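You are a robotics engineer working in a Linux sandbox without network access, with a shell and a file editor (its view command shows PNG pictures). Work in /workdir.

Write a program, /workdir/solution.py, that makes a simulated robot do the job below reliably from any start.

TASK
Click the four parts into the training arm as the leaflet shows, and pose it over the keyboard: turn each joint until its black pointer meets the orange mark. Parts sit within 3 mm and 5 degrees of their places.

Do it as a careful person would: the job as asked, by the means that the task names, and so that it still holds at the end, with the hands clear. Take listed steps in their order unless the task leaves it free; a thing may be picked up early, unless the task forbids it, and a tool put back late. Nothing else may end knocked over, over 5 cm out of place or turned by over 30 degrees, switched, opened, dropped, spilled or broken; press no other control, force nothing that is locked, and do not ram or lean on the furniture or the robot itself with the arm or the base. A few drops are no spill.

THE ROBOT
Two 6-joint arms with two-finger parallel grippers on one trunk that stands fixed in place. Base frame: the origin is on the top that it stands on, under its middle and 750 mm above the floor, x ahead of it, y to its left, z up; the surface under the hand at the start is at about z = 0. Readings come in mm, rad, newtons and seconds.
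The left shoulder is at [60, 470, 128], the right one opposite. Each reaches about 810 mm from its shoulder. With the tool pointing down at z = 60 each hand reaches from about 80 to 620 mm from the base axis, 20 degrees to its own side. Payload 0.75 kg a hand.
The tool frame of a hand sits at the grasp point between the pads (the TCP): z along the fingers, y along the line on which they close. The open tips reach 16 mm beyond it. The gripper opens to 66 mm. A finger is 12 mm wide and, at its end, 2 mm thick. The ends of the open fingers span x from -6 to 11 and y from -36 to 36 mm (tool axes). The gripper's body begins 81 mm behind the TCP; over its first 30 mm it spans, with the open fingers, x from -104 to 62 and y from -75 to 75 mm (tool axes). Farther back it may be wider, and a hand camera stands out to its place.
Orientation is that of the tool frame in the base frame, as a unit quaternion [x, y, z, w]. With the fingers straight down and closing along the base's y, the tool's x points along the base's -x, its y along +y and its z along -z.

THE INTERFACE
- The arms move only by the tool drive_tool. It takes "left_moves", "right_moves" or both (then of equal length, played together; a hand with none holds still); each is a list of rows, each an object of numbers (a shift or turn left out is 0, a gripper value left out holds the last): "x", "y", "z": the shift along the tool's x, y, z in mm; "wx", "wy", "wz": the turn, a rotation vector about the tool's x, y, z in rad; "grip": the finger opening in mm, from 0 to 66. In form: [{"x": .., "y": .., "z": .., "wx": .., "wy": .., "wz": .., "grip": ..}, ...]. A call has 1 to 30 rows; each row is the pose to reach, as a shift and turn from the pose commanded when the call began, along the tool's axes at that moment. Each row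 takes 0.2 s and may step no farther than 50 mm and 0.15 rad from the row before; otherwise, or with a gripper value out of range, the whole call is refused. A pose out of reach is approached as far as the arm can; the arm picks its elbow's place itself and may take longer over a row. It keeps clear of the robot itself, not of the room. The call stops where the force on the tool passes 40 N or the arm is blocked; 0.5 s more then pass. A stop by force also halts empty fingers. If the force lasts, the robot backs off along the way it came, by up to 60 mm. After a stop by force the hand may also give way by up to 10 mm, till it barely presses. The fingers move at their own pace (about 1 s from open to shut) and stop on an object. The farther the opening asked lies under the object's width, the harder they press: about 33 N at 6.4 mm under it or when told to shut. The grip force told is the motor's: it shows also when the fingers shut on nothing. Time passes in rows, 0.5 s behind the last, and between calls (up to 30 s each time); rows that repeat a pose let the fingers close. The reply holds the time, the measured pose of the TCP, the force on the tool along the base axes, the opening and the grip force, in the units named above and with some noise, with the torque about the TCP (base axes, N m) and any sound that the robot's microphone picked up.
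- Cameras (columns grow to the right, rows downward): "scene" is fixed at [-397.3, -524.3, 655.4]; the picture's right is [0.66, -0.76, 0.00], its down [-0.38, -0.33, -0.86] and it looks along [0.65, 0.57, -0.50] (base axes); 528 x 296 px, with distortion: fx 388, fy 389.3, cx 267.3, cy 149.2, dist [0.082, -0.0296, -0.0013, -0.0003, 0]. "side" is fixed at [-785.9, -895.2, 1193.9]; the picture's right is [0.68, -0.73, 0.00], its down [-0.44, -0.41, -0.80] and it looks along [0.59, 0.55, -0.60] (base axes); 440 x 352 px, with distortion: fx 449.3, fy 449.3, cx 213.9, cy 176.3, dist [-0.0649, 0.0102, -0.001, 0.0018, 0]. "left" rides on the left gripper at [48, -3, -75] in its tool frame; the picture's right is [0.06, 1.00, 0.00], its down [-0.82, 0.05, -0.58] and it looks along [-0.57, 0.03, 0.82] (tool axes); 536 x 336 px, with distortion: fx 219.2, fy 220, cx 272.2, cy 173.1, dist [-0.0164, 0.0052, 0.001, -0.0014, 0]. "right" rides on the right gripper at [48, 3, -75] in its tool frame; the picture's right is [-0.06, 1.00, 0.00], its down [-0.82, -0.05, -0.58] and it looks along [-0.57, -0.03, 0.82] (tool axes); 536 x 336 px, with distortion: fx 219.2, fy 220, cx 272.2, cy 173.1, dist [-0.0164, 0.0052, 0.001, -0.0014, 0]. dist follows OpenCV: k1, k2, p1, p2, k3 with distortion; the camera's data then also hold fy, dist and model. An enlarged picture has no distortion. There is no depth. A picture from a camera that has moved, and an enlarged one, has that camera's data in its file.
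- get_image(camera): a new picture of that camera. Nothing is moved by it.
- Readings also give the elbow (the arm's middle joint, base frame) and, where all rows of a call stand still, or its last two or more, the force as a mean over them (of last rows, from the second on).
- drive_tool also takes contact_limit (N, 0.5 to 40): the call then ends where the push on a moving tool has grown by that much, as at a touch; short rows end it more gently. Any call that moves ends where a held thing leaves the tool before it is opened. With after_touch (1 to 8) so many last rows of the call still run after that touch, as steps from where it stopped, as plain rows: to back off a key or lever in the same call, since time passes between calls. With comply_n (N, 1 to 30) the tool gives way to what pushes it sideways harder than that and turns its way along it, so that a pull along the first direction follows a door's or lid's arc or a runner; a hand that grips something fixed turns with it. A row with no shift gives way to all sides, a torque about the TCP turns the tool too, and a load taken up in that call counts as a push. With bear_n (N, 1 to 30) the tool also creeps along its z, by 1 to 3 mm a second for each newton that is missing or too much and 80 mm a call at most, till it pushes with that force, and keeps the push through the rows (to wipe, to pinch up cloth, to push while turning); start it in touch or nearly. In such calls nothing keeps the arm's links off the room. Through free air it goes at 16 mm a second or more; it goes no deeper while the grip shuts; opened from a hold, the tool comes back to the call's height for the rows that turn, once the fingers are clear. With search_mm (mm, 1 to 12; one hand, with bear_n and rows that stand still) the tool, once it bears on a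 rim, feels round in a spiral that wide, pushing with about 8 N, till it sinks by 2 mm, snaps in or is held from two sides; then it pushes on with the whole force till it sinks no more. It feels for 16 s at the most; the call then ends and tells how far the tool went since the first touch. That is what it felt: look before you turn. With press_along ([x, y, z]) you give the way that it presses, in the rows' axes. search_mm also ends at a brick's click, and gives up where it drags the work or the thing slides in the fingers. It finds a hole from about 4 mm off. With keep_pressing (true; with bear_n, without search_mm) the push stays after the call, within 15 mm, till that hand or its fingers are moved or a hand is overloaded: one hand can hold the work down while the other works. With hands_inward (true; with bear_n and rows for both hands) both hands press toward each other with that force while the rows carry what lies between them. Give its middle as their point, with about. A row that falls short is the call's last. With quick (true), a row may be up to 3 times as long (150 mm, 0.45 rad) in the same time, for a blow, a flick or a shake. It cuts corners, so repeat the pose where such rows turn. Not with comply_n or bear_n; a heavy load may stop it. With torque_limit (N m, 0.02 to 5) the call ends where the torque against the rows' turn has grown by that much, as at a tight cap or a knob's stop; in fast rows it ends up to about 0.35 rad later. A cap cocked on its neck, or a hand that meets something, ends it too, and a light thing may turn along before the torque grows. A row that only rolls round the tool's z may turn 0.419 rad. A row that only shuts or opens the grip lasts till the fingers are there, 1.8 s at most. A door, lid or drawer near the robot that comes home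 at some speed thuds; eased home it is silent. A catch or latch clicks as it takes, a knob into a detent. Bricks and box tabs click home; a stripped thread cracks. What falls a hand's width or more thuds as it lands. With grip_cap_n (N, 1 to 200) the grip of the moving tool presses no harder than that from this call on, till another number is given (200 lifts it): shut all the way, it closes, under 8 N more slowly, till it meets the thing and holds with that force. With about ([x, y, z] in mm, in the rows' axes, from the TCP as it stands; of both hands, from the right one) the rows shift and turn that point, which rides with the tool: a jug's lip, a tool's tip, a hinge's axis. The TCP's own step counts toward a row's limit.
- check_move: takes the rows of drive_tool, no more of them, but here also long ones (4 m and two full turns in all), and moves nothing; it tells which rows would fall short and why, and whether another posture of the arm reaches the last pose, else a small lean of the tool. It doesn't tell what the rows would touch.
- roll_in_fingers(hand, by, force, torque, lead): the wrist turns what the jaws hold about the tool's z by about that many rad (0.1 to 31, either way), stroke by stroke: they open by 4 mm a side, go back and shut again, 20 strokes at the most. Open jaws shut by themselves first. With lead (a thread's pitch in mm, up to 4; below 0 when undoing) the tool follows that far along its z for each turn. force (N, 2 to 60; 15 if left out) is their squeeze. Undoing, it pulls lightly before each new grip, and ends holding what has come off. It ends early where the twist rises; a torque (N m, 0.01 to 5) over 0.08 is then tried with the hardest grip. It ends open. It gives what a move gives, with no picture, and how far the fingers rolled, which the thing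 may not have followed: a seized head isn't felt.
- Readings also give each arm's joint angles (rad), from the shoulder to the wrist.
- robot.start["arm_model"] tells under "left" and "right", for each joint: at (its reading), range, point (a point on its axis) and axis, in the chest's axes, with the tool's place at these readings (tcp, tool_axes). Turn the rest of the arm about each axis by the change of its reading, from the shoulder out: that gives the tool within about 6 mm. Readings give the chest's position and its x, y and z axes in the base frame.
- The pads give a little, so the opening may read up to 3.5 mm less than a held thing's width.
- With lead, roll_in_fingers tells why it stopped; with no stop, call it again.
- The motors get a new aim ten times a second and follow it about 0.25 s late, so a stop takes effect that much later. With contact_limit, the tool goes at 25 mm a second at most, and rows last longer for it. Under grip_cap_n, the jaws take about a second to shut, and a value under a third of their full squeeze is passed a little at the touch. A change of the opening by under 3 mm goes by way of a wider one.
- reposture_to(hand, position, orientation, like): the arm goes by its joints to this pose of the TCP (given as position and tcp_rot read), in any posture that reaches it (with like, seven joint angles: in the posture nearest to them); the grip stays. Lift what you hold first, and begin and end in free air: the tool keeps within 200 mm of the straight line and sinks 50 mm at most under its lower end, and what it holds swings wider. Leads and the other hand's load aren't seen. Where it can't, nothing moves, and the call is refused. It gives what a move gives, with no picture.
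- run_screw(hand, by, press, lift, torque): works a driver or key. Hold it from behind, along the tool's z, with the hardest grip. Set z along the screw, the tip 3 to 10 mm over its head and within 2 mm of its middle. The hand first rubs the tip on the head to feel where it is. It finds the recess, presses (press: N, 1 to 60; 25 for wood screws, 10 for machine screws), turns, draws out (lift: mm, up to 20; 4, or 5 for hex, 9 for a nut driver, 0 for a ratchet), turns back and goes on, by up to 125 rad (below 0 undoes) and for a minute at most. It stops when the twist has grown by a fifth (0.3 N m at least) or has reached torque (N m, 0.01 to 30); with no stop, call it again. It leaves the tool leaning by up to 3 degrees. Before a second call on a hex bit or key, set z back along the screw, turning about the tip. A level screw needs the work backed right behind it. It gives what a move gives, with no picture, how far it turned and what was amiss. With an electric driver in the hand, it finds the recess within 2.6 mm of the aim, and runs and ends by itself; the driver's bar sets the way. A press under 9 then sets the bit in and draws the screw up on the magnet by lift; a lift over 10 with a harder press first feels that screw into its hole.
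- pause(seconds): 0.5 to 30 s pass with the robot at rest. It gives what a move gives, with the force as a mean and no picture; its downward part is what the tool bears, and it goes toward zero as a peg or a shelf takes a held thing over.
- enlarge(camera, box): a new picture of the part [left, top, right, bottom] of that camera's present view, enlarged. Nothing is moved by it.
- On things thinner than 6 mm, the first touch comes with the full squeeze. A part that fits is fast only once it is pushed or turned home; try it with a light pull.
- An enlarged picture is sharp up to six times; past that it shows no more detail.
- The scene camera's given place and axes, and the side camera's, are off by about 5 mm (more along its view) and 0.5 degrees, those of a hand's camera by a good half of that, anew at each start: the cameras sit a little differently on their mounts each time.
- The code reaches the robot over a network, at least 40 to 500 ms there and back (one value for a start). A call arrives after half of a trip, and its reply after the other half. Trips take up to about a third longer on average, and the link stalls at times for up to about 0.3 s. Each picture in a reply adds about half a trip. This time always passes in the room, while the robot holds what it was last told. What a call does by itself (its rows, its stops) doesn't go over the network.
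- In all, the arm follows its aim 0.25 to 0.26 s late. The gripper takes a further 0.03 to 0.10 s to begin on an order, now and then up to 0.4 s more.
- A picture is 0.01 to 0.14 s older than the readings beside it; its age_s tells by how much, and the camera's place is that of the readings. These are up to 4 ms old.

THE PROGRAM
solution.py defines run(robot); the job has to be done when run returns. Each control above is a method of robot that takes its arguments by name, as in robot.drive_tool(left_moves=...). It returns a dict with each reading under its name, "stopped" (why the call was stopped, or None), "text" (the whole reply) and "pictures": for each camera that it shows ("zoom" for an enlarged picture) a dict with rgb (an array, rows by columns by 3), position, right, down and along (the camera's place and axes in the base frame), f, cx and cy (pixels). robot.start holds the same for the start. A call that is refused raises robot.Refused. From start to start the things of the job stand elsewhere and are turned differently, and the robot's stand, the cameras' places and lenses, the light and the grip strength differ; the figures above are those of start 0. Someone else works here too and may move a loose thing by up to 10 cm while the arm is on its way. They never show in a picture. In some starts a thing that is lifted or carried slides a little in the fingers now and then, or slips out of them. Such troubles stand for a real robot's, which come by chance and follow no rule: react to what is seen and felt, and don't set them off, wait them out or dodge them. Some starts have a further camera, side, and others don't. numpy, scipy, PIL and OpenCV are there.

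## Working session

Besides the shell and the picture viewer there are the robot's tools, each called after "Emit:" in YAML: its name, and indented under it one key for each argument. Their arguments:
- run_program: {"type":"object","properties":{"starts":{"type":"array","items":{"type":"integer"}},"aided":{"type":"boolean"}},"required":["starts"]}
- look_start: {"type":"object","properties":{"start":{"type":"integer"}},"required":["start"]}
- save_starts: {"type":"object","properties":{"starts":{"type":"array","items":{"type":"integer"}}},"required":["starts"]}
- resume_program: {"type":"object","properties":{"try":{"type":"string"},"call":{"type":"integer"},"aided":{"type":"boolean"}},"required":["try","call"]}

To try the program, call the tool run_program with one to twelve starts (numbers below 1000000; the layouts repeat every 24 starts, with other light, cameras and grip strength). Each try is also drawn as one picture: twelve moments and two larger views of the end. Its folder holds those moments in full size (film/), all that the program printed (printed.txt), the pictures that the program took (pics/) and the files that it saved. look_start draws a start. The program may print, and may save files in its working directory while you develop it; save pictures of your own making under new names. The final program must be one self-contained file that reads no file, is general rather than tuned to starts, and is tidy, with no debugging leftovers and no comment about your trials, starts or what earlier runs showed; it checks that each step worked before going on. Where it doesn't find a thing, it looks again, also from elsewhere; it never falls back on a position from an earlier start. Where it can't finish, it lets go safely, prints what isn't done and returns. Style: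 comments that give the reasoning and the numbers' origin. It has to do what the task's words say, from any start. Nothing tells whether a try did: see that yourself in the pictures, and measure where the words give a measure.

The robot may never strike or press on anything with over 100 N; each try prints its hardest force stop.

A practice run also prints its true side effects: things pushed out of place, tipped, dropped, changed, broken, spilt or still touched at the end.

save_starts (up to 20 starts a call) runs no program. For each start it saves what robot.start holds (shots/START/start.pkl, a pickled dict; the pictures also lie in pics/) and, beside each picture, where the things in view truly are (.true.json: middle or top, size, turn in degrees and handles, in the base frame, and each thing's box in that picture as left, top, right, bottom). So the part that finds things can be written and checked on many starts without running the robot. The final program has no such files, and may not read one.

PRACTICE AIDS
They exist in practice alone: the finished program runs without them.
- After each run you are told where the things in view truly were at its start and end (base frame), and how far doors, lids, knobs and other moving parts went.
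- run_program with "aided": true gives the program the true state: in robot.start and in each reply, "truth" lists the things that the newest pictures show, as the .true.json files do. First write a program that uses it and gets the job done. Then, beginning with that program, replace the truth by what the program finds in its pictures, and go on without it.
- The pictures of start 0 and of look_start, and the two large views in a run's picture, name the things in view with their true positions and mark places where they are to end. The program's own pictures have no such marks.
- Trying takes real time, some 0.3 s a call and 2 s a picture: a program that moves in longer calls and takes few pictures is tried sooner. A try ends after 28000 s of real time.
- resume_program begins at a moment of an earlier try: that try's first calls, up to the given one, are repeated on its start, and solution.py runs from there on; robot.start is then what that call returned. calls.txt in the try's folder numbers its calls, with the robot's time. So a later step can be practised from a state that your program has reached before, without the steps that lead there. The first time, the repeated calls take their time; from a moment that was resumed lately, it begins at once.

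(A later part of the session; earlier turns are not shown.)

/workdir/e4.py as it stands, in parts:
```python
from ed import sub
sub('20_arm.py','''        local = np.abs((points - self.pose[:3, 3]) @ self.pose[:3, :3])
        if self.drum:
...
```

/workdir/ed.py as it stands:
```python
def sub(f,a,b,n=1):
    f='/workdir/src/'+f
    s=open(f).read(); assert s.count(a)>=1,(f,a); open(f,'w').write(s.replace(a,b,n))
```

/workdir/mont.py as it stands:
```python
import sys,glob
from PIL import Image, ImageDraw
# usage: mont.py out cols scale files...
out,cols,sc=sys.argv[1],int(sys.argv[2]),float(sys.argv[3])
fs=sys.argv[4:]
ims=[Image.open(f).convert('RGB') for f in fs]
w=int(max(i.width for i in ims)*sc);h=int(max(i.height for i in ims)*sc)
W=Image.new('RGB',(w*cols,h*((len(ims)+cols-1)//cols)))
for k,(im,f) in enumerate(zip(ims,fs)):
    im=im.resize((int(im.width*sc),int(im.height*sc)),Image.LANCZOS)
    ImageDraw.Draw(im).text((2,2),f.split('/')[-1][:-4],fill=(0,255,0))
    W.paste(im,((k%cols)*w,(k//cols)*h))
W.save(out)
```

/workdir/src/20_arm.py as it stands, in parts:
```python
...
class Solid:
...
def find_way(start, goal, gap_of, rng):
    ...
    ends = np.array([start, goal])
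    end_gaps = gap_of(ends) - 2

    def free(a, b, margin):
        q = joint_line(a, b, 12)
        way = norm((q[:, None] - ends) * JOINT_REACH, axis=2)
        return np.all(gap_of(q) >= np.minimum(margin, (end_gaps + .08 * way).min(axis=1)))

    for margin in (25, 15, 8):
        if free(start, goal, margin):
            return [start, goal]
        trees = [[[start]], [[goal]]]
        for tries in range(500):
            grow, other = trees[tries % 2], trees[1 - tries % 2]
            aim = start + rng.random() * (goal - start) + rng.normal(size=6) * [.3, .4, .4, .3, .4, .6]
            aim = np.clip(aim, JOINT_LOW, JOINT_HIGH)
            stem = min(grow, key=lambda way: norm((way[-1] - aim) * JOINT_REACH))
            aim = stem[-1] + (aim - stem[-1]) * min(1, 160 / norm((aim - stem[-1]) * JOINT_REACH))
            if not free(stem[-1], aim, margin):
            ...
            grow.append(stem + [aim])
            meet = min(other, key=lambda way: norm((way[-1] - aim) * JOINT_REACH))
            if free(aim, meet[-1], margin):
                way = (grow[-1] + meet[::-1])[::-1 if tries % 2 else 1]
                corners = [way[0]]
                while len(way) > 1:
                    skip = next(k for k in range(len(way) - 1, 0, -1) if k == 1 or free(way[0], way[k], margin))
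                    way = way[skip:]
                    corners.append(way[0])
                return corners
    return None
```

```bash
cd /workdir && cat dev.py mk.sh odd.sh lg.sh oj.py ed.py; cat q7.py; ls
```

```text
import pickle,time,os
from PIL import Image
np.set_printoptions(precision=1,suppress=True,linewidth=170)
TRUTH={}
LOG=open('log.txt','w')
def log(*a):
    LOG.write(" ".join(map(str,a))+"\n"); LOG.flush()
def draw(P,things,sc=1):
    im=cv2.resize(np.uint8(P.rgb),None,fx=sc,fy=sc,interpolation=cv2.INTER_CUBIC)
    for shapes,pose in things:
        for s in shapes:
            if not s.colour: continue
            X,out=P.outline(s,pose)
            if not len(X): continue
            ok=P.visible(apply(pose,X),things,s); px=P.project(apply(pose,X))[ok]
            for u in px: cv2.circle(im,tuple(int(k) for k in np.round(((u+.5)*sc-.5)*16)),11,(0,255,255),-1,cv2.LINE_AA,4)
    return im
NFIT=[0]; NCALL=[0]; NOW=[0]
_fit=fit
def fit(scene,start,spread,reaches=(12,6,3,2),centre=None):
    import sys
    x,sh=_fit(scene,start,spread,reaches,centre); NFIT[0]+=1
    f=sys._getframe(1); who=f.f_code.co_name
    while who in('refine','fit_part','<genexpr>','<listcomp>','<lambda>'): f=f.f_back; who=f.f_code.co_name
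    V=scene(x)[-4:]
    Image.fromarray(np.hstack([np.pad(draw(p,t),((0,336-p.rgb.shape[0]),(0,0),(0,0))) for p,t in V])).save('f%03d_%s.jpg'%(NFIT[0],who),quality=88)
    y=np.array(x)
    if len(y)==6: y[3:]=np.degrees(y[3:])
    log('  f%03d %s %.2f'%(NFIT[0],who,sh),np.round(y[14:] if len(y)>14 else y,2).tolist(),[p.number for p,_ in V])
    return x,sh
_pi=Picture.__init__; NPIC=[0]; PICS=[]
def _p(self,shot,hand):
    _pi(self,shot,hand); NPIC[0]+=1; self.number=NPIC[0]
    if KEEP: pickle.dump(dict(shot=shot,read=hand.read,opening=hand.opening,shoulder=hand.shoulder,told=hand.told_shoulder,offsets=hand.offsets,mount=hand.mount,hold=hand.hold,gains=hand.gains,name=hand.name),open('p%03d.pkl'%self.number,'wb'))
Picture.__init__=_p; KEEP=True
class Spy:
    def __init__(s,robot): s.r=robot; s.start=robot.start; s.Refused=robot.Refused; s.take(robot.start)
    def take(s,r):
        for t in r.get('truth') or []: TRUTH[t['name']]=t
        NOW[0]=r.get('time_s',NOW[0])
        for l in r.get('text','').split('\n'):
            if 'heard' in l: log('   ** t%.1f'%NOW[0],l)
        if r.get('stopped'): log('   ** t%.1f stopped'%NOW[0],r['stopped'])
    def __getattr__(s,k):
        def call(**a):
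            NCALL[0]+=1; r=getattr(s.r,k)(**a); s.take(r); return r
        return call
def tr(*names):
    return ' '.join('%s %s%s'%(t['name'].split()[-1],t['centre'] if 'now' not in t else '',[t[k] for k in ('yaw','tilt','now') if k in t]) for t in TRUTH.values() if any(n in t['name'] for n in names))
def show(v):
    if isinstance(v,Part): return v.name.split()[0]
    if isinstance(v,np.ndarray) and v.shape==(4,4): return '%s y%.1f t%.1f'%(v[:3,3],heading(v),np.degrees(np.arccos(np.clip(v[2,2],-1,1))))
    if isinstance(v,(np.ndarray,)): return str(v) if v.size<8 else '..'
    if isinstance(v,(list,tuple)): return '('+', '.join(map(show,v))+')' if len(v)<5 else '..'
    if isinstance(v,(float,np.floating)): return '%.2f'%v
    return str(v) if isinstance(v,(int,str,bool,np.bool_,np.integer,type(None))) else '.'
def trace(cls,name,after=None):
    f=getattr(cls,name)
    def g(self,*a,**k):
        c0=NCALL[0]
        try: r=f(self,*a,**k)
        except Stuck as e:
            log('%s%s c%d-%d t%.0f STUCK %s'%(name,show(a),c0,NCALL[0],NOW[0],e)); raise
        if name=='change_to' and c0==NCALL[0]: return r
        log('%s%s c%d-%d t%.0f ->'%(name,show(a),c0,NCALL[0],NOW[0]),show(r),after(self,*a) if after else '')
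        return r
    setattr(cls,name,g)
trace(Bench,'get_bearings',lambda b:'%s %s marks %s | %s'%(show(b.plate),b.angles,b.marks,tr('training')))
trace(Bench,'rough_angles'); trace(Bench,'read_mark'); trace(Bench,'likely_places')
trace(Bench,'see_arm',lambda b:'%s | %s'%(b.angles,tr('training')))
trace(Bench,'survey',lambda b:show(b.rack))
trace(Bench,'identify',lambda b,p,_:'%s | %s'%(show(p.pose),tr(p.name)))
_fs=find_slab
def find_slab(*a):
    r=_fs(*a); log('  slab',show(r)); return r
for n in ('swing','plan','get_at','covered','change_to','calibrate_right','pick','put','press_in','drop_in','inspect','free_hand','press_home','persist','release'):
    trace(Job,n,lambda b,*a:'hand %s g%.1f'%(show(b.hand.pose),b.hand.opening))
trace(Job,'check_hold',lambda b:show(b.hand.hold))

def state(b):
    h=b.left
    return dict(cal=(h.shoulder,h.offsets,h.mount),gains=h.gains,b={k:getattr(b,k) for k in ('plate','angles','marks','rack','end')},parts=[{k:getattr(p,k) for k in ('pose','lost','seated','clicked')} for p in b.parts])
def checkpoint(cls,name):
    f=getattr(cls,name)
    def g(self,*a,**k):
        if not self.hand.part and self.marks is not None: pickle.dump(state(self),open('state%d.pkl'%NCALL[0],'wb'))
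        return f(self,*a,**k)
    setattr(cls,name,g)
for n in ('get_at','bring','turn_to_mark','press_home','inspect','see_arm'): checkpoint(Job,n)
def restore(robot,run,call):
    import glob
    d=pickle.load(open(glob.glob('/workdir/runs/%s/state%d.pkl'%(run,call))[0],'rb')); NCALL[0]=call
    robot=Spy(robot); s0=pickle.load(open('/workdir/shots/%d/start.pkl'%int(run.split('start')[1]),'rb')) if 'arm_model' not in robot.start else None
    if s0: robot.start=dict(robot.start,arm_model=s0['arm_model'])
    if 'left_position' not in robot.start: robot.start=dict(robot.start,**{k:v for k,v in robot.pause(seconds=.5).items() if k.startswith(('left','right','chest'))})
    b=Job(robot); b.hand.shoulder,b.hand.offsets,b.hand.mount=d['cal']; b.__dict__.update(d['b']); b.hand.spare=0.; b.hand.gains=d.get('gains',np.ones(3))
    for p,v in zip(b.parts,d['parts']): p.__dict__.update(v)
    return b
_run=run
def run(robot):
    t0=time.time(); global print
    _print=print; print=log
    try: _run(Spy(robot))
    finally: print=_print; log('real %.0f s'%(time.time()-t0),tr('training','radio','battery','lamp','stylus'))
_drive=Hand.drive
def _d(self,joints,grip=None,**o):
    q0=self.joints; r=_drive(self,joints,grip,**o); goal=forward(np.array(joints)[-1],self.shoulder)[0][0]; mm,deg=apart(self.pose,goal)
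    if not o and (mm>20 or deg>4): log('   !! c%d short %.0f mm %.1f deg; q0'%(NCALL[0],mm,deg),np.round(q0,2).tolist(),'goal',np.round(np.array(joints)[-1],2).tolist(),'now',np.round(self.joints,2).tolist(),r['text'].split('time_s')[0][:300].replace('\n',' '))
    return r
Hand.drive=_d
#!/bin/bash
cd /workdir; cat src/*.py dev.py $1 > solution.py
#!/bin/bash
for r in /workdir/runs/$1*; do echo "== $(basename $r) snaps $(grep -c 'heard: snap' $r/log.txt) $(grep -h '^Done\|^Not done' $r/log.txt | cut -c1-40) $(tail -1 $r/log.txt | cut -c1-11) swings $(grep -c ^swing $r/log.txt) surveys $(grep -c ^survey $r/log.txt)"
grep -h '!!\|STUCK\|stopped\|-> False\|thud\|^put\|inspect.*None' $r/log.txt | grep -v "it sank and bears" | sed 's/ hand \[.*//' | cut -c1-${2:-150} | head -${3:-12}; done
#!/bin/bash
# lg.sh run [from-pattern]: compact log
sed -n "/${2:-.}/,\$p" /workdir/runs/$1/log.txt | grep -v "f... \(identify\|check_hold\|see_end\)\|^read_mark\|^release\|^click_in" | sed 's/ hand \[.*//; s/leaflet \[[^]]*\]\[[^]]*\]//; s/ stopped stopped in row.*//' | cut -c1-${3:-140}
"offline job from a checkpoint"
from vl import *
def job(run,call,at=None):
    run='/workdir/runs/'+run
    d=ld(run+'/state%d.pkl'%call); p=ld(run+'/p001.pkl')
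    b=Job.__new__(Job); b.parts=kit(); b.overview=[]; b.__dict__.update(d['b'])
    for q,v in zip(b.parts,d['parts']): q.__dict__.update(v)
    h=b.hand=Hand.__new__(Hand); h.shoulder,h.offsets,h.mount=d['cal']; h.told_shoulder=p['told']; h.read=p['read']; h.opening=66; h.part=h.hold=None; h.rng=np.random.default_rng(0); h.foot=[Solid("foot", shift(60,470)@turn("x",90), (-r, 0, -r), (r, top, r), drum=True) for r, top in ((108, 88), (68, 198))]
    o=b.other=Hand.__new__(Hand); o.shoulder=o.told_shoulder=shift(60,-470,128); o.offsets=np.zeros(6); o.read=pointing((170,-400,300),0)
    b.left,b.right=h,o; h.spare=o.spare=0.; h.gains=o.gains=np.ones(3); o.part=o.hold=None; o.opening=66; o.mount=h.mount; o.rng=h.rng; o.foot=[Solid('foot', shift(60,-470)@turn('x',90), (-r, 0, -r), (r, top, r), drum=True) for r, top in ((108, 88), (68, 198))]
    return b
def pics(b,run,ns):
    P=[]; h=FH(b.hand.mount); h.told_shoulder=b.hand.told_shoulder
    for n in ns:
        d=ld('/workdir/runs/%s/p%03d.pkl'%(run,n)); h.shoulder,h.offsets,h.mount,h.opening=d['shoulder'],d['offsets'],d['mount'],d['opening']
        h.joints=inverse(d['read'],h.told_shoulder)[0]+h.offsets
        p=Picture(d['shot'],h); p.raw=d['shot']['rgb']; p.hold=d['hold']; P.append(p)
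    return P
import re,json
def surveyed(run,k=0):
    "bench as after the k-th survey, and the true places in the calibrated frame"
    L=open('/workdir/runs/%s/log.txt'%run).read(); num=lambda s:np.array(re.findall(r'-?\d+\.?\d*',s),float)
    g=re.search(r'get_bearings\(\).*None (\[.*?\]) y(\S+) t0.0 (\[.*?\])',L)
    n=int(re.findall(r'f\d+ survey .* (\d+)\]\n',L)[k]); r=re.findall(r'survey\(\).*None (\[.*?\]) y(\S+)',L)[k]
    p=ld('/workdir/runs/%s/p%03d.pkl'%(run,n))
    b=Job.__new__(Job); b.parts=kit(); b.plate=shift(*num(g[1]))@turn('z',float(g[2])); b.set_angles(num(g[3])); b.rack=shift(*num(r[0]))@turn('z',float(r[1]))
    h=b.hand=Hand.__new__(Hand); h.shoulder,h.offsets,h.mount=p['shoulder'],p['offsets'],p['mount']; h.told_shoulder=p['told']; h.read=p['read']; h.opening=66; h.part=h.hold=None
    o=b.other=Hand.__new__(Hand); o.shoulder=o.told_shoulder=shift(60,-470,128); o.offsets=np.zeros(6); o.read=pointing((170,-400,300),0)
    b.overview=pics(b,run,range(n-5,n+1)); T={}
    for f in glob.glob('/workdir/shots/%d/pics/*.true.json'%{4:28}.get(int(run.split('start')[1])%24,int(run.split('start')[1])%24)):
        for t in json.load(open(f))['things']: T[t['name']]=np.array(t['centre'])
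    y0=min((160,210,260),key=lambda y:abs(y-b.plate[1,3]))
    return b,{k:apply(b.plate,v-[170,y0,0]) for k,v in T.items()}
def sub(f,a,b,n=1):
    f='/workdir/src/'+f
    s=open(f).read(); assert s.count(a)>=1,(f,a); open(f,'w').write(s.replace(a,b,n))
from oj import *
import time
def ways(b,part,k,pose0,pose1,n=5):
    h=b.hand; h.part=part; h.hold=inv(part.grasps[k]); h.opening=part.widths[k]
    h.read=pose0@part.grasps[k]
    A=b.over(pose0@part.grasps[k]); B=b.over(pose1@part.grasps[k]); sol=b.solids(clutter=True)
    for s in range(n):
        t=time.time()
        w=find_way(inverse(A,h.shoulder)[0],inverse(B,h.shoulder)[0],lambda q:h.gaps(q,sol),np.random.default_rng(s))
        Q=np.vstack([joint_line(a,c,10) for a,c in zip(w,w[1:])]); P=apply(np.eye(4),(forward(Q,h.shoulder)[0]@h.hold)[:,:3,3])
        print('  corners',len(w),'len %.0f'%norm(np.diff(P,axis=0),axis=1).sum(),'zmax %.0f'%P[:,2].max(),'x %.0f..%.0f'%(P[:,0].min(),P[:,0].max()),'gap %.0f'%h.gaps(Q,sol).min(),'%.1fs'%(time.time()-t))
    h.part=None
for run,call,i in (('048_start23',128,1),('048_start12',86,0),('048_start12',201,1),('045_start10',228,2),('045_start10',340,3),('048_start22',None,1)):
    if call is None: call=int(re.search(r'plan\(battery, False\) c(\d+)',open('runs/%s/log.txt'%run).read())[1])
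    b=job(run,call); part=b.parts[i]; k,st=b.plan(part,False); spin=part.turns[np.argmin(b.seat_costs(part)[:,k])]
    print(run,part.name,part.pose[:3,3]); ways(b,part,k,part.pose,shift(z=part.depth+35*part.on_end)@b.seat(part)@spin,4)
a1.py
a2.py
a3.py
a4.py
a5.py
ana.py
b1.py
b2.py
b3.py
b4.py
b5.py
b6.py
b7.py
b8.py
c1.py
c2.py
c3.py
cal.pkl
cal2.pkl
dev.py
dev_old.py
e1.py
e10.py
e11.py
e12.py
e13.py
e14.py
e15.py
e16.py
e17.py
e2.py
e20.py
e21.py
e3.py
e30.py
e4.py
e5.py
e6.py
e7.py
e8.py
e9.py
ed.py
err.pkl
kin.py
last.sh
lay.py
lg.sh
mc.py
meas.pkl
mk.sh
mont.py
ob.py
odd.sh
oj.py
ov.py
pics
q1.py
q2.py
q3.py
q4.py
q5.py
q6.py
q7.py
runs
selfc.pkl
shots
solution.py
src
src_043
start0
t.py
t1.py
t2.py
t3.py
t4.py
t5.py
t6.py
tools_sum.py
v
vl.py
x1.py
x2.py
x3.py
x3a.py
xlib.py
```

```bash
cd /workdir && ./lg.sh 048_start23 '^plan(radio' 170 | head -90; grep -n "check_hold" runs/048_start23/log.txt | cut -c1-140 | head -40
```

```text
plan(radio, False) c86-86 t252 -> (67, None)
  f031 pick 0.75 [0.3, 0.58, -0.05, 0.06, -0.03, -0.07] [31]
check_hold() c108-109 t285 -> None [-3.2  0.1 33.9] y89.6 t164.6
pick(radio, 67) c86-109 t285 -> True
check_hold() c112-113 t297 -> None [-3.2  0.1 33.8] y89.7 t164.6
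   ** t309.0 heard: snap
   ** t309.0
press_in(radio, [0. 0. 0.] y180.0 t0.0) c109-122 t312 -> None
  f036 inspect 0.75 [-0.37, -0.26, 0.38, 0.15, -0.01, -0.44] [34, 35]
inspect(radio) c122-128 t327 -> 0.38
persist(., radio) c86-128 t327 -> None
plan(battery, False) c128-128 t327 -> (65, None)
  f037 pick 0.93 [0.14, -0.83, -0.4, 0.04, 0.02, 0.18] [36]
check_hold() c139-140 t349 -> None [-5.4 -0.2 32.5] y90.3 t160.0
pick(battery, 65) c128-140 t349 -> True
check_hold() c142-143 t357 -> None [-5.6  0.  32.2] y90.2 t159.4
check_hold() c158-159 t396 -> None [-4.   0.3 35.9] y90.2 t159.3
check_hold() c173-174 t431 -> None [-4.3  0.2 35.8] y89.8 t159.3
press_in(battery, [0. 0. 0.] y180.0 t0.0) c140-179 t457 STUCK the battery pack doesn't click in
check_hold() c183-184 t467 -> None [-4.6  0.1 35.8] y90.1 t159.4
   !! c192 short 35 mm 4.0 deg; q0 [-1.38, 0.83, 0.96, 0.07, 1.66, 0.18] goal [-1.38, 0.79, 0.85, 0.07, 1.81, 0.19] now [-1.39, 0.84, 0.89, 0.07, 1.79, 0.19] 
put([160.7  -5.6   5.9] y-0.8 t0.1) c181-192 t485 -> None
free_hand() c179-192 t485 -> None
identify(battery, [159.9  -4.8  12.7]) c192-197 t499 -> False [160.   -5.5  -5.3] y-1.0 t2.1 | pack [145.0, -9.0, 29.0][-4.0, 50]
  slab ([243.  -3.   0.] y-3.0 t0.0, 0.43)
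  f052 survey 0.83 [-1.52, -1.29, 0.02, 0.01, 0.02, -0.59] [46, 47, 48, 49]
survey() c197-215 t550 -> None [241.4  -4.2   0. ] y-3.6 t0.0
likely_places(battery) c215-215 t550 -> ([162. -15.  35.], [120. -36.  20.], [66. 15. 20.], [264. 144.  20.]) 
identify(battery, [162. -15.  35.]) c215-224 t580 -> False [160.   -5.5  -5.3] y-1.0 t2.1 | pack [145.0, -9.0, 29.0][-4.0, 50]
identify(battery, [120. -36.  20.]) c224-231 t602 -> False [160.   -5.5  -5.3] y-1.0 t2.1 | pack [145.0, -9.0, 29.0][-4.0, 50]
identify(battery, [66. 15. 20.]) c231-237 t620 -> False [160.   -5.5  -5.3] y-1.0 t2.1 | pack [145.0, -9.0, 29.0][-4.0, 50]
identify(battery, [264. 144.  20.]) c237-244 t644 -> False [160.   -5.5  -5.3] y-1.0 t2.1 | pack [145.0, -9.0, 29.0][-4.0, 50]
  slab ([240.  -3.   0.] y-3.0 t0.0, 0.42)
  f072 survey 0.78 [0.85, -0.27, -0.0, -0.01, 0.03, -0.66] [61, 62, 63, 64]
survey() c244-261 t690 -> None [240.8  -3.3  -0. ] y-3.7 t0.0
likely_places(battery) c261-261 t690 -> ([153. -15.  35.], [114. -45.  20.], [60.  3. 20.], [369. -24.  20.]) 
identify(battery, [153. -15.  35.]) c261-270 t724 -> True [160.   16.8  23.8] y-3.7 t72.1 | pack [145.0, -9.0, 29.0][-4.0, 50]
plan(battery, False) c270-270 t724 -> (93, [350.3 344.2   0. ] y180.0 t0.0)
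  f080 pick 0.25 [0.6, -0.7, -0.0, -0.02, -0.0, -0.02] [68]
pick(battery, 93) c270-274 t745 -> False
identify(battery, [158.9  -0.3  29.3]) c274-280 t762 -> False [160.   16.8  23.8] y-3.7 t72.1 | pack [145.0, -9.0, 29.0][-4.0, 50]
  slab ([240.  -3.   0.] y-3.0 t0.0, 0.43)
  f085 survey 0.86 [1.22, -1.06, 0.02, -0.0, 0.02, -0.53] [73, 74, 75, 76]
survey() c280-297 t811 -> None [241.2  -4.1   0. ] y-3.5 t0.0
likely_places(battery) c297-297 t811 -> ([159. -15.  35.], [120. -36.  20.], [66. 18. 20.], [264. 141.  20.]) 
identify(battery, [159. -15.  35.]) c297-305 t840 -> False [160.   16.8  23.8] y-3.7 t72.1 | pack [145.0, -9.0, 29.0][-4.0, 50]
identify(battery, [120. -36.  20.]) c305-312 t864 -> False [160.   16.8  23.8] y-3.7 t72.1 | pack [145.0, -9.0, 29.0][-4.0, 50]
identify(battery, [66. 18. 20.]) c312-318 t883 -> False [160.   16.8  23.8] y-3.7 t72.1 | pack [145.0, -9.0, 29.0][-4.0, 50]
identify(battery, [264. 141.  20.]) c318-325 t904 -> False [160.   16.8  23.8] y-3.7 t72.1 | pack [145.0, -9.0, 29.0][-4.0, 50]
  slab ([240.  -3.   0.] y-3.0 t0.0, 0.42)
  f105 survey 0.79 [0.8, -0.53, -0.02, 0.0, 0.02, -0.81] [88, 89, 90, 91]
survey() c325-342 t950 -> None [240.8  -3.6  -0. ] y-3.8 t0.0
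likely_places(battery) c342-342 t950 -> ([153. -15.  35.], [117. -45.  20.], [363. -21.  35.], [60.  3. 20.]) 
identify(battery, [153. -15.  35.]) c342-351 t980 -> True [159.4  13.4  21.2] y-3.7 t62.0 | pack [145.0, -9.0, 29.0][-4.0, 50]
plan(battery, False) c351-351 t980 -> (88, None)
  f113 pick 0.26 [0.29, -1.19, 0.1, -0.17, -0.17, 1.89] [95]
pick(battery, 88) c351-354 t985 -> False
identify(battery, [158.4  -2.5  29.7]) c354-360 t999 -> False [159.4  13.4  21.2] y-3.7 t62.0 | pack [145.0, -9.0, 29.0][-4.0, 50]
  slab ([240.  -3.   0.] y-3.0 t0.0, 0.43)
  f118 survey 0.83 [1.6, -0.99, 0.01, -0.01, -0.03, -0.56] [100, 101, 102, 103]
survey() c360-378 t1051 -> None [241.5  -4.1   0. ] y-3.6 t0.0
likely_places(battery) c378-378 t1051 -> ([162. -15.  35.], [117. -36.  20.], [66. 15. 20.], [264. 147.  20.]) 
identify(battery, [162. -15.  35.]) c378-386 t1079 -> False [159.4  13.4  21.2] y-3.7 t62.0 | pack [145.0, -9.0, 29.0][-4.0, 50]
identify(battery, [117. -36.  20.]) c386-393 t1102 -> False [159.4  13.4  21.2] y-3.7 t62.0 | pack [145.0, -9.0, 29.0][-4.0, 50]
identify(battery, [66. 15. 20.]) c393-400 t1122 -> False [159.4  13.4  21.2] y-3.7 t62.0 | pack [145.0, -9.0, 29.0][-4.0, 50]
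identify(battery, [264. 147.  20.]) c400-408 t1150 -> False [159.4  13.4  21.2] y-3.7 t62.0 | pack [145.0, -9.0, 29.0][-4.0, 50]
  slab ([243.  -3.   0.] y-3.0 t0.0, 0.45)
  f138 survey 0.77 [-2.2, -0.95, -0.01, 0.01, -0.02, -0.98] [115, 116, 117, 118]
survey() c408-424 t1191 -> None [240.8  -3.8  -0. ] y-4.0 t0.0
likely_places(battery) c424-424 t1191 -> ([159. -12.  35.], [363. -21.  35.], [60.  0. 20.], [249. -84.  35.]) 
identify(battery, [159. -12.  35.]) c424-433 t1223 -> True [160.   13.3  21.1] y-3.6 t61.7 | pack [145.0, -9.0, 29.0][-4.0, 50]
plan(battery, False) c433-433 t1223 -> (89, None)
  f146 pick 0.25 [0.33, -1.7, -0.17, -0.07, 0.0, -0.1] [122]
pick(battery, 89) c433-437 t1235 -> False
identify(battery, [159.   -2.5  29.7]) c437-443 t1251 -> False [160.   13.3  21.1] y-3.6 t61.7 | pack [145.0, -9.0, 29.0][-4.0, 50]
  slab ([240.  -3.   0.] y-3.0 t0.0, 0.43)
  f151 survey 0.81 [1.61, -1.16, 0.05, 0.0, 0.01, -0.42] [127, 128, 129, 130]
survey() c443-459 t1299 -> None [241.5  -4.2   0. ] y-3.4 t0.0
likely_places(battery) c459-459 t1299 -> ([162. -15.  35.], [117. -36.  20.], [66. 18. 20.], [264. 144.  20.]) 
identify(battery, [162. -15.  35.]) c459-467 t1325 -> True [159.4  15.9  19.6] y-3.5 t75.0 | pack [145.0, -9.0, 29.0][-4.0, 50]
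plan(battery, False) c467-467 t1325 -> (95, [350.3 344.2   0. ] y180.0 t0.0)
  f159 pick 0.23 [1.0, 0.87, -0.03, -0.02, 0.01, -0.16] [134]
pick(battery, 95) c467-472 t1348 -> False
identify(battery, [158.4  -1.5  24.3]) c472-478 t1364 -> False [159.4  15.9  19.6] y-3.5 t75.0 | pack [145.0, -9.0, 29.0][-4.0, 50]
  slab ([243.  -3.   0.] y-3.0 t0.0, 0.45)
  f164 survey 0.78 [-2.1, -0.78, -0.02, 0.01, -0.02, -1.03] [139, 140, 141, 142]
survey() c478-494 t1406 -> None [240.9  -3.7  -0. ] y-4.0 t0.0
likely_places(battery) c494-494 t1406 -> ([162. -12.  35.], [369. -24.  20.], [60.  0. 20.], [228. 243.  20.]) 
identify(battery, [162. -12.  35.]) c494-499 t1423 -> False [159.4  15.9  19.6] y-3.5 t75.0 | pack [145.0, -9.0, 29.0][-4.0, 50]
identify(battery, [369. -24.  20.]) c499-505 t1441 -> False [159.4  15.9  19.6] y-3.5 t75.0 | pack [145.0, -9.0, 29.0][-4.0, 50]
54:  f032 check_hold 0.70 [0.1, 0.34, 0.01, -0.44, -0.03, -0.29] [32]
55:  f033 check_hold 0.71 [-0.2, 0.37, 0.42, -0.41, -0.28, -0.26] [32]
56:check_hold() c108-109 t285 -> None [-3.2  0.1 33.9] y89.6 t164.6
58:  f034 check_hold 0.67 [0.06, -0.07, -0.05, -0.01, -0.02, 0.06] [33]
59:  f035 check_hold 0.67 [0.06, -0.06, -0.05, -0.03, -0.04, 0.05] [33]
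60:check_hold() c112-113 t297 -> None [-3.2  0.1 33.8] y89.7 t164.6
70:  f038 check_hold 0.78 [-0.12, 0.02, 0.22, 0.59, -0.05, 0.07] [37]
71:  f039 check_hold 0.78 [-0.13, 0.02, 0.26, 0.57, -0.01, 0.06] [37]
72:check_hold() c139-140 t349 -> None [-5.4 -0.2 32.5] y90.3 t160.0
74:  f040 check_hold 0.77 [0.09, 0.05, -0.23, -0.3, -0.65, -0.14] [38]
75:  f041 check_hold 0.77 [0.03, 0.06, -0.29, -0.34, -1.11, -0.16] [38]
76:check_hold() c142-143 t357 -> None [-5.6  0.  32.2] y90.2 t159.4
77:  f042 check_hold 0.32 [2.66, 0.3, 0.06, 0.08, -0.53, 0.02] [39]
78:  f043 check_hold 0.33 [1.63, 0.31, 3.71, -0.04, -0.12, 0.03] [39]
79:check_hold() c158-159 t396 -> None [-4.   0.3 35.9] y90.2 t159.3
80:  f044 check_hold 0.31 [-0.29, -0.12, -0.04, 0.14, 0.04, -0.37] [40]
81:  f045 check_hold 0.33 [0.45, 0.19, -1.29, 0.25, 2.34, -0.34] [40]
82:check_hold() c173-174 t431 -> None [-4.3  0.2 35.8] y89.8 t159.3
84:  f046 check_hold 0.31 [-0.29, -0.15, -0.05, -0.13, 0.07, 0.25] [41]
85:  f047 check_hold 0.32 [-0.33, -0.23, -0.22, -0.07, -0.56, 0.27] [41]
86:check_hold() c183-184 t467 -> None [-4.6  0.1 35.8] y90.1 t159.4
359:  f233 check_hold 0.71 [2.24, 0.15, -0.37, 0.2, 4.6, -0.17] [199]
360:  f234 check_hold 0.78 [2.56, 0.09, -1.18, 0.38, 5.21, -0.1] [199]
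361:check_hold() c669-670 t1937 -> None [-9.6  0.  28.3] y-89.8 t144.9
363:  f235 check_hold 0.83 [0.12, 0.01, -0.58, 0.11, -0.1, 0.07] [200]
364:  f236 check_hold 0.79 [0.29, -0.01, -1.02, 0.28, 0.17, 0.14] [200]
365:check_hold() c673-674 t1950 -> None [-9.6 -0.  27.7] y-89.7 t144.8
367:  f237 check_hold 0.79 [0.25, 0.03, -0.02, -1.07, 0.64, -0.18] [201]
368:  f238 check_hold 0.79 [0.28, 0.04, -0.09, -1.09, 0.7, -0.18] [201]
369:check_hold() c682-683 t1979 -> None [-9.1  0.4 27.8] y-89.9 t145.4
370:  f239 check_hold 0.77 [0.26, 0.01, -0.08, 0.24, -0.05, -0.2] [202]
371:  f240 check_hold 0.78 [0.28, 0.0, -0.13, 0.24, -0.03, -0.19] [202]
372:check_hold() c699-700 t2016 -> None [-8.9  0.4 27.7] y-90.1 t145.4
374:  f241 check_hold 0.44 [-0.68, 1.45, 0.0, 0.28, 0.13, -0.11] [203]
375:  f242 check_hold 0.83 [-2.58, -0.04, 6.8, 0.37, 1.19, -0.11] [203]
376:check_hold() c718-719 t2064 -> None [-11.1   0.2  34.7] y-90.2 t146.6
390:  f251 check_hold 0.69 [-0.61, 0.24, 0.33, -0.64, -1.01, -0.76] [208]
391:  f252 check_hold 0.70 [-0.65, 0.28, 0.38, -0.8, -1.06, -0.87] [208]
392:check_hold() c761-762 t2147 -> None [21.3  0.  21.8] y88.7 t136.6
394:  f253 check_hold 0.84 [-0.0, -0.12, 0.34, 0.42, 0.37, 0.43] [209]
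```

```bash
cd /workdir && grep -h "stopped" runs/04[3-8]*/log.txt | sed 's/.*stopped //' | sed 's/[0-9.]\+/N/g' | sort | uniq -c | sort -rn | head; ./lg.sh 048_start12 '^plan(radio' 260 | head -30; cat vl.py
```

```text
     42 in row N (left hand): it sank and bears again, or is held from two sides; the commanded pose is now the measured one
     10 in row N (left hand): the held thing left the tool; the commanded pose is now the measured one
plan(radio, False) c86-86 t268 -> (366, None)
  f031 pick 0.99 [0.52, 0.42, 0.07, 0.12, -0.09, 0.6] [31]
check_hold() c103-104 t304 -> None [-1.7  0.5 25.8] y-179.9 t165.1
pick(radio, 366) c86-104 t304 -> True
check_hold() c106-107 t313 -> None [-1.6  0.5 25.8] y180.0 t165.2
check_hold() c113-114 t343 -> None [-1.6  0.4 25.7] y180.0 t165.2
   !! c123 short 21 mm 2.1 deg; q0 [-1.37, 0.2, 1.99, 0.02, 1.2, 0.2] goal [-1.37, 0.11, 1.91, 0.02, 1.38, 0.2] now [-1.33, 0.13, 1.92, 0.04, 1.36, 0.21] 
check_hold() c123-124 t377 -> None [-1.6  0.1 25.7] y179.8 t165.3
press_in(radio, [0. 0. 0.] y180.0 t0.0) c104-129 t406 STUCK the radio receiver doesn't click in
check_hold() c133-134 t417 -> None [-1.8  0.1 25.7] y179.9 t165.1
   !! c144 short 21 mm 2.2 deg; q0 [-0.84, 0.88, 0.88, -0.27, 1.4, -1.41] goal [-0.84, 0.84, 0.76, -0.27, 1.55, -1.45] now [-0.84, 0.86, 0.79, -0.26, 1.54, -1.45] 
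put([392.5  13.2  -0.9] y36.1 t0.1) c131-144 t438 -> None
free_hand() c129-144 t438 -> None
identify(radio, [393.2  13.5  17.5]) c144-153 t466 -> True [391.1  15.9  -0.8] y35.8 t0.3 | receiver [387.0, 13.0, 25.0][36.0, 0]
plan(radio, False) c153-153 t466 -> (364, None)
  f048 pick 0.92 [-0.49, 0.27, 0.2, 0.05, 0.0, 0.39] [40]
check_hold() c167-168 t497 -> None [-0.7  0.1 27.9] y180.0 t170.0
pick(radio, 364) c153-168 t497 -> True
check_hold() c170-171 t506 -> None [-5.5  0.1 32.4] y179.8 t164.4
check_hold() c185-186 t546 -> None [ 1.6  0.1 36.2] y179.8 t176.7
   ** t559.7 heard: snap
   ** t559.7
press_in(radio, [0. 0. 0.] y180.0 t0.0) c168-195 t563 -> None
  f055 inspect 0.94 [0.54, 0.52, -0.05, 0.13, -0.28, 0.07] [44, 45]
inspect(radio) c195-201 t581 -> -0.05
persist(., radio) c86-201 t581 -> None
plan(battery, False) c201-201 t581 -> (65, None)
  f056 pick 0.95 [0.4, 0.12, -0.14, -0.03, 0.02, -0.07] [46]
   !! c217 short 21 mm 2.1 deg; q0 [-1.31, 0.71, 1.19, -0.38, 1.31, -1.36] goal [-1.31, 0.64, 1.06, -0.36, 1.5, -1.44] now [-1.31, 0.67, 1.09, -0.37, 1.49, -1.42] 
check_hold() c217-218 t613 -> None [-5.9 -0.3 31.8] y90.1 t159.3
"offline helpers for the vision code"
import glob,pickle,sys
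from PIL import Image
exec(''.join(open(f).read() for f in sorted(glob.glob('/workdir/src/*.py'))))
np.set_printoptions(precision=2,suppress=True,linewidth=170)
def ld(f): return pickle.load(open(f,'rb'))
NOM=frame(np.array([[0.06,1,0],[-0.82,0.05,-0.58],[-0.57,0.03,0.82]]).T,(48,-3,-75))
class FH:
    def __init__(s,mount,shoulder=(60,470,128.)): s.offsets=np.zeros(6); s.mount=mount.copy(); s.nominal=mount.copy(); s.shoulder=s.told_shoulder=shift(*shoulder); s.told_mount=mount.copy(); s.pictures=[]; s.part=None; s.gains=np.ones(3); s.spare=0
def pic(p,h):
    h.joints=inverse(p['read'],h.told_shoulder)[0]+h.offsets; h.opening=p['opening']
    P=Picture(p,h); P.opening=p['opening']; P.raw=p['rgb']; P.tag=p.get('tag'); P.truth=p.get('truth'); return P
def dataset(run):
    D=ld('/workdir/runs/%s/data.pkl'%run); s=D['start']
    M=D['mount']; u,_,vt=np.linalg.svd(M[:3,:3]); M[:3,:3]=u@vt
    h=FH(M,np.add(s['arm_model']['left']['point'][1],s['chest position']))
    return D,h,{p['tag']:pic(p,h) for p in D['data']}
def draw(P,things,sc=2,edges=0,crop=None):
    im=cv2.resize(P.raw,None,fx=sc,fy=sc,interpolation=cv2.INTER_CUBIC)
    for shapes,pose in things:
        for s in shapes:
            X,out=P.outline(s,pose)
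            if not len(X): continue
            ok=P.visible(apply(pose,X),things,s); px=P.project(apply(pose,X))[ok]; out=out[ok]
            for u in px: cv2.circle(im,tuple(int(k) for k in np.round(((u+.5)*sc-.5)*16)),12,(0,255,255) if s.colour else (0,120,255),-1,cv2.LINE_AA,4)
            if edges and s.colour and len(px):
                w,c=P.edges(px,out,s.colour,edges)
                for u,cc in zip(px+w[:,None]*out,c):
                    if cc>.3: cv2.circle(im,tuple(int(k) for k in np.round(((u+.5)*sc-.5)*16)),8,(255,0,0),-1,cv2.LINE_AA,4)
    if crop is not None:
        u,v,w,hh=[int(k*sc) for k in crop]; im=np.pad(im,((hh,hh),(w,w),(0,0)))[v+hh//2:v+hh//2+hh,u+w//2:u+w//2+w]
    return im
def sheet(ims,cols,f='/workdir/v/a.png',sc=1):
    h=max(i.shape[0] for i in ims); w=max(i.shape[1] for i in ims)
    W=np.zeros((h*((len(ims)+cols-1)//cols),w*cols,3),np.uint8)
    for k,i in enumerate(ims): W[k//cols*h:k//cols*h+i.shape[0],k%cols*w:k%cols*w+i.shape[1]]=i
    if sc!=1: W=cv2.resize(W,None,fx=sc,fy=sc,interpolation=cv2.INTER_AREA)
    Image.fromarray(W).save(f)
def fitdims(scene,x,spread,reaches=(4,3,2,2,2),verbose=True):
    "like fit, but the shapes may change with the numbers (same count and order of points)"
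    x=np.array(x,float); c=x.copy(); spread=np.array(spread,float)
    for reach in reaches:
        found=[]
        for i,(P,things) in enumerate(scene(x)):
            for j,(shapes,pose) in enumerate(things):
                for k,s in enumerate(shapes):
                    if not s.colour: continue
                    X,out=P.outline(s,pose)
                    if not len(X): continue
                    keep=s.points; n=len(keep)
                    pix=P.project(apply(pose,keep)); a=cv2.convexHull(np.float32(pix),returnPoints=False).ravel(); b=np.roll(a,-1)
                    L=norm(pix[b]-pix[a],axis=1)+1e-9; e=np.cumsum(L); way=np.arange(2,e[-1],4.); kk=np.searchsorted(e,way); back=((e[kk]-way)/L[kk])[:,None]
                    ok=P.visible(apply(pose,X),things,s)
                    if not ok.any(): continue
                    px=P.project(apply(pose,X[ok])); w,cl=P.edges(px,out[ok],s.colour,reach)
                    found.append((i,j,k,a[kk][ok],b[kk][ok],back[ok],out[ok],px+w[:,None]*out[ok],cl))
        def misses(x):
            V=scene(x); r=[]
            for i,j,k,a,b,t,out,edge,cl in found:
                sh,pose=V[i][1][j]; p=sh[k].points
                r.append(((V[i][0].project(apply(pose,t*p[a]+(1-t)*p[b]))-edge)*out).sum(1))
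            return np.concatenate(r)
        cl=np.concatenate([f[-1] for f in found]); m=misses(x); scale=max(reach/4,.6)
        J=np.array([misses(x+d)-m for d in np.diag(spread*1e-3)]).T*1e3; st=np.zeros(len(x))
        for sw in range(6):
            w=cl/(1+((m+J@st)/(scale*(1+4*.4**sw)))**2)/(7*scale**2); H=J.T*w@J+np.eye(len(x))
            st=-np.linalg.solve(H,J.T@(w*m)+(x-c)/spread)
        x=x+st*spread; m=misses(x)
    if verbose: print('share %.2f median %.2f'%(np.mean(cl*(abs(m)<1.5)),np.median(abs(m[cl>.5]))))
    return x,np.sqrt(np.diag(inv(H)))*spread
```

```bash
cd /workdir && sed -n '143,162p' runs/048_start23/calls.txt | cut -c1-230; python3 mont.py v/a.png 3 0.9 runs/048_start23/f040_* runs/048_start23/f042_* runs/048_start23/f044_*; grep -h "check_hold" runs/04[358]*/log.txt | grep -v "^check" | awk '{print $3}' | sort -n | head -30 | tr '\n' ' '
```

```text
143 357.5 s enlarge
144 359.9 s drive_tool
145 361.0 s drive_tool
146 363.1 s drive_tool
147 364.8 s drive_tool
148 366.5 s drive_tool
149 368.0 s drive_tool
150 369.5 s drive_tool
151 370.8 s drive_tool
152 372.1 s drive_tool
153 373.4 s drive_tool
154 374.4 s drive_tool
155 375.5 s drive_tool
156 376.6 s drive_tool
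157 393.5 s drive_tool
158 395.8 s drive_tool
159 396.0 s enlarge
160 398.0 s drive_tool
161 399.5 s drive_tool
162 401.4 s drive_tool
0.24 0.28 0.31 0.31 0.32 0.32 0.32 0.32 0.33 0.33 0.35 0.36 0.37 0.41 0.41 0.42 0.42 0.44 0.45 0.45 0.46 0.46 0.46 0.46 0.47 0.47 0.47 0.47 0.47 0.47 
```

View /workdir/v/a.png

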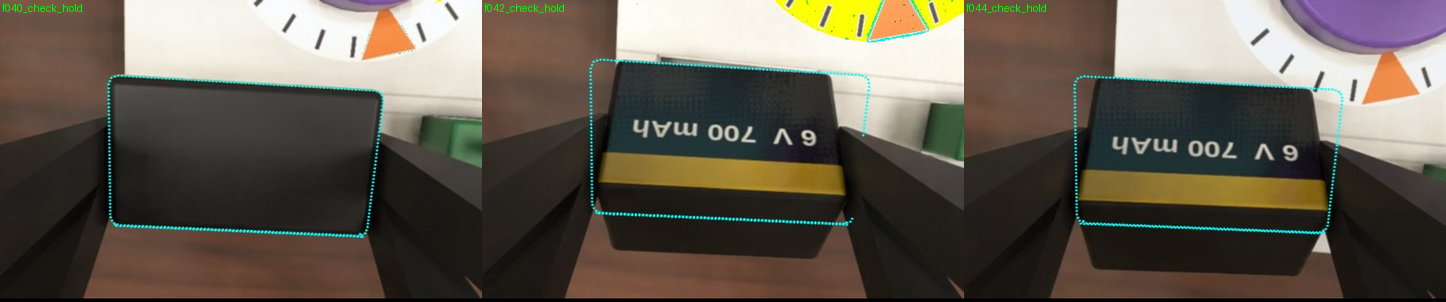

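```bash
cd /workdir && ls runs/048_start12 | grep -v "^f[0-9]\|^p[0-9]\|^state"; tail -1 runs/048_start12/log.txt | cut -c1-600; for r in runs/04[358]*; do echo "$(basename $r) $(grep -h '^get_bearings' $r/log.txt | sed 's/.*| //' | cut -c1-150) || $(grep -h '^see_arm' $r/log.txt | tail -1 | sed 's/.*| //' | cut -c1-150)"; done | head -30
```

```text
calls.txt
film
film.png
log.txt
pics
printed.txt
solution.py
real 1064 s pack [120.0, 246.0, 32.0][90.0, 1] receiver [120.0, 168.0, 39.0][-90.0, 0] lamp [465.0, 283.0, 144.0][15.0, 1] stylus [492.0, 290.0, 121.0][-174.0, 1] elbow [-44.5] shoulder [60.7] wrist [-14.8] leaflet [265.0, -285.0, 115.0][-90.0, 0] turret [15.0] arm [170.0, 210.0, 13.0][-90.0, 0]
043_start10 shoulder [0.0] elbow [45.0] wrist [-45.0] leaflet [265.0, -285.0, 115.0][-90.0, 0] turret [90.0] arm [170.0, 210.0, 13.0][-90.0, 0] || 
043_start11 wrist [-45.0] elbow [45.0] shoulder [0.0] turret [90.0] leaflet [260.0, -277.0, 115.0][-88.0, 0] arm [170.0, 210.0, 13.0][-90.0, 0] || wrist [-16.5] elbow [-44.8] shoulder [60.0] turret [15.0] leaflet [260.0, -277.0, 115.0][-88.0, 0] arm [170.0, 210.0, 13.0][-90.0, 0]
043_start2 wrist [-45.0] elbow [45.0] shoulder [0.0] leaflet [259.0, -281.0, 115.0][-88.0, 0] turret [90.0] arm [170.0, 210.0, 13.0][-90.0, 0] || wrist [-14.7] elbow [-44.5] shoulder [61.0] leaflet [259.0, -281.0, 115.0][-88.0, 0] turret [15.1] arm [170.0, 210.0, 13.0][-90.0, 0]
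043_start21 shoulder [0.0] elbow [45.0] wrist [-45.0] leaflet [265.0, -285.0, 115.0][-90.0, 0] turret [90.0] arm [170.0, 210.0, 13.0][-90.0, 0] || shoulder [60.0] elbow [-44.8] wrist [-15.9] leaflet [265.0, -285.0, 115.0][-90.0, 0] turret [14.8] arm [170.0, 210.0, 13.0][-90.0, 0]
043_start28 shoulder [0.0] elbow [45.0] wrist [-45.0] leaflet [265.0, -285.0, 115.0][-90.0, 0] turret [90.0] arm [170.0, 210.0, 13.0][-90.0, 0] || 
043_start5 elbow [45.0] shoulder [0.0] wrist [-45.0] turret [90.0] arm [170.0, 210.0, 13.0][-90.0, 0] leaflet [265.0, -285.0, 115.0][-90.0, 0] || elbow [-44.4] shoulder [60.7] wrist [-14.8] turret [15.2] arm [170.0, 210.0, 13.0][-90.0, 0] leaflet [265.0, -285.0, 115.0][-90.0, 0]
043_start6 elbow [45.0] shoulder [0.0] wrist [-45.0] leaflet [265.0, -285.0, 115.0][-90.0, 0] turret [90.0] arm [170.0, 210.0, 13.0][-90.0, 0] || elbow [-44.5] shoulder [60.4] wrist [-14.9] leaflet [265.0, -285.0, 115.0][-90.0, 0] turret [15.1] arm [170.0, 210.0, 13.0][-90.0, 0]
043_start8 elbow [45.0] shoulder [0.0] wrist [-45.0] turret [90.0] leaflet [265.0, -335.0, 115.0][-90.0, 0] arm [170.0, 160.0, 13.0][-90.0, 0] || elbow [-44.5] shoulder [60.4] wrist [-14.9] turret [15.2] leaflet [265.0, -335.0, 115.0][-90.0, 0] arm [170.0, 160.0, 13.0][-90.0, 0]
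045_start10 shoulder [0.0] elbow [45.0] wrist [-45.0] leaflet [265.0, -285.0, 115.0][-90.0, 0] turret [90.0] arm [170.0, 210.0, 13.0][-90.0, 0] || shoulder [60.8] elbow [-44.5] wrist [-14.8] leaflet [265.0, -285.0, 115.0][-90.0, 0] turret [15.2] arm [170.0, 210.0, 13.0][-90.0, 0]
045_start1015 shoulder [2.5] elbow [45.0] wrist [-38.4] turret [90.1] arm [170.0, 260.0, 13.0][-90.0, 0] || 
045_start1024 shoulder [0.0] elbow [45.0] wrist [-45.0] turret [90.0] leaflet [265.0, -285.0, 115.0][-90.0, 0] arm [170.0, 210.0, 13.0][-90.0, 0] || shoulder [60.7] elbow [-44.6] wrist [-14.9] turret [15.3] leaflet [265.0, -285.0, 115.0][-90.0, 0] arm [170.0, 210.0, 13.0][-90.0, 0]
045_start11 wrist [-45.0] elbow [45.0] shoulder [0.0] turret [90.0] leaflet [260.0, -277.0, 115.0][-88.0, 0] arm [170.0, 210.0, 13.0][-90.0, 0] || wrist [-14.8] elbow [-44.6] shoulder [60.6] turret [14.7] leaflet [260.0, -277.0, 115.0][-88.0, 0] arm [170.0, 210.0, 13.0][-90.0, 0]
045_start21 shoulder [0.0] elbow [45.0] wrist [-45.0] leaflet [265.0, -285.0, 115.0][-90.0, 0] turret [90.0] arm [170.0, 210.0, 13.0][-90.0, 0] || shoulder [60.6] elbow [-44.3] wrist [-14.9] leaflet [265.0, -285.0, 115.0][-90.0, 0] turret [14.7] arm [170.0, 210.0, 13.0][-90.0, 0]
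045_start28 shoulder [0.0] elbow [45.0] wrist [-45.0] leaflet [265.0, -285.0, 115.0][-90.0, 0] turret [90.0] arm [170.0, 210.0, 13.0][-90.0, 0] || shoulder [60.5] elbow [-44.1] wrist [-14.9] leaflet [265.0, -285.0, 115.0][-90.0, 0] turret [14.9] arm [170.0, 210.0, 13.0][-90.0, 0]
048_start1015 shoulder [2.5] elbow [45.0] wrist [-38.4] turret [90.1] arm [170.0, 260.0, 13.0][-90.0, 0] || shoulder [60.6] elbow [-44.5] wrist [-14.8] turret [15.0] arm [170.0, 260.0, 13.0][-90.0, 0]
048_start12 elbow [45.0] shoulder [0.0] wrist [-45.0] leaflet [265.0, -285.0, 115.0][-90.0, 0] turret [90.0] arm [170.0, 210.0, 13.0][-90.0, 0] || elbow [-44.5] shoulder [60.7] wrist [-14.8] leaflet [265.0, -285.0, 115.0][-90.0, 0] turret [15.0] arm [170.0, 210.0, 13.0][-90.0, 0]
048_start15 elbow [45.0] shoulder [0.0] wrist [-45.0] leaflet [265.0, -335.0, 115.0][-90.0, 0] turret [90.0] arm [170.0, 160.0, 13.0][-90.0, 0] || elbow [-44.6] shoulder [60.6] wrist [-14.9] leaflet [265.0, -335.0, 115.0][-90.0, 0] turret [15.1] arm [170.0, 160.0, 13.0][-90.0, 0]
048_start18 shoulder [0.0] elbow [45.0] wrist [-45.0] turret [90.0] leaflet [265.0, -285.0, 115.0][-90.0, 0] arm [170.0, 210.0, 13.0][-90.0, 0] || shoulder [60.5] elbow [-44.5] wrist [-14.9] turret [15.0] leaflet [265.0, -285.0, 115.0][-90.0, 0] arm [170.0, 210.0, 13.0][-90.0, 0]
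048_start19 wrist [-45.0] shoulder [0.0] elbow [45.0] turret [90.0] leaflet [260.0, -280.0, 115.0][-88.0, 0] arm [170.0, 210.0, 13.0][-90.0, 0] || wrist [-14.9] shoulder [60.7] elbow [-44.3] turret [15.2] leaflet [260.0, -280.0, 115.0][-88.0, 0] arm [170.0, 210.0, 13.0][-90.0, 0]
048_start22 wrist [-37.5] elbow [45.0] shoulder [2.5] turret [90.3] arm [170.0, 260.0, 13.0][-90.0, 0] || wrist [-14.9] elbow [-44.6] shoulder [60.6] turret [14.9] arm [170.0, 260.0, 13.0][-90.0, 0] leaflet [265.0, -235.0, 115.0][-90.0, 0]
048_start23 wrist [-45.0] elbow [45.0] shoulder [0.0] leaflet [265.0, -335.0, 115.0][-90.0, 0] turret [90.0] arm [170.0, 160.0, 13.0][-90.0, 0] || 
```

```bash
cd /workdir && cp -r src src_048 && cat > e40.py <<'EOF'
from ed import sub
# --- shorter ways
sub('20_arm.py','''                    corners.append(way[0])
                return corners
''','''                    corners.append(way[0])
                return tightened(corners, margin)
''')
sub('20_arm.py','''    for margin in (25, 15, 8):
        if free(start, goal, margin):
''','''    def tightened(corners, margin):
        """Drawn taut like a string: a load is then carried low, and for a short time."""
        for share, k in product((.5, .5, .25, .25, .12), range(1, len(corners) - 1)):
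            before, corner, after = corners[k - 1:k + 2]
            for towards in ((before + after) / 2, before, after):
                nearer = corner + share * (towards - corner)
                if free(before, nearer, margin) and free(nearer, after, margin):
                    corners[k] = nearer
                    break
        return corners

    for margin in (25, 15, 8):
        if free(start, goal, margin):
''')
EOF
python3 e40.py && python3 q7.py
```

```text
048_start23 battery pack [160.55  -4.82   6.3 ]
  corners 4 len 318 zmax 168 x 121..160 gap 14 0.3s
  corners 3 len 283 zmax 147 x 95..159 gap 14 0.4s
  corners 3 len 337 zmax 191 x 119..160 gap 14 0.4s
  corners 4 len 285 zmax 158 x 132..160 gap 14 0.5s
048_start12 radio receiver [391.98  12.72  -1.  ]
  corners 3 len 342 zmax 117 x 123..386 gap 13 0.2s
  corners 3 len 343 zmax 104 x 123..390 gap 15 0.2s
  corners 3 len 345 zmax 126 x 123..388 gap 13 0.2s
  corners 3 len 336 zmax 95 x 123..388 gap 14 0.3s
048_start12 battery pack [116.29 -46.64  -0.5 ]
  corners 3 len 342 zmax 141 x 96..123 gap 14 0.2s
  corners 4 len 306 zmax 109 x 103..123 gap 14 0.4s
  corners 3 len 361 zmax 175 x 93..123 gap 14 0.2s
  corners 4 len 317 zmax 124 x 102..123 gap 14 0.3s
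045_start10 signal lamp [378.55  18.4   -0.95]
  corners 2 len 304 zmax 213 x 384..462 gap 23 0.0s
  corners 2 len 304 zmax 213 x 384..462 gap 23 0.0s
  corners 2 len 304 zmax 213 x 384..462 gap 23 0.0s
  corners 2 len 304 zmax 213 x 384..462 gap 23 0.0s
045_start10 stylus [292.45  49.45  19.61]
  corners 2 len 329 zmax 207 x 299..485 gap 4 0.0s
  corners 2 len 329 zmax 207 x 299..485 gap 4 0.0s
  corners 2 len 329 zmax 207 x 299..485 gap 4 0.0s
  corners 2 len 329 zmax 207 x 299..485 gap 4 0.0s
048_start22 battery pack [145.91  -4.35   0.24]
  corners 3 len 341 zmax 118 x 75..144 gap 10 0.4s
  corners 3 len 345 zmax 115 x 72..144 gap 10 0.5s
  corners 3 len 343 zmax 119 x 82..144 gap 10 0.4s
  corners 3 len 340 zmax 136 x 96..145 gap 9 0.4s
```

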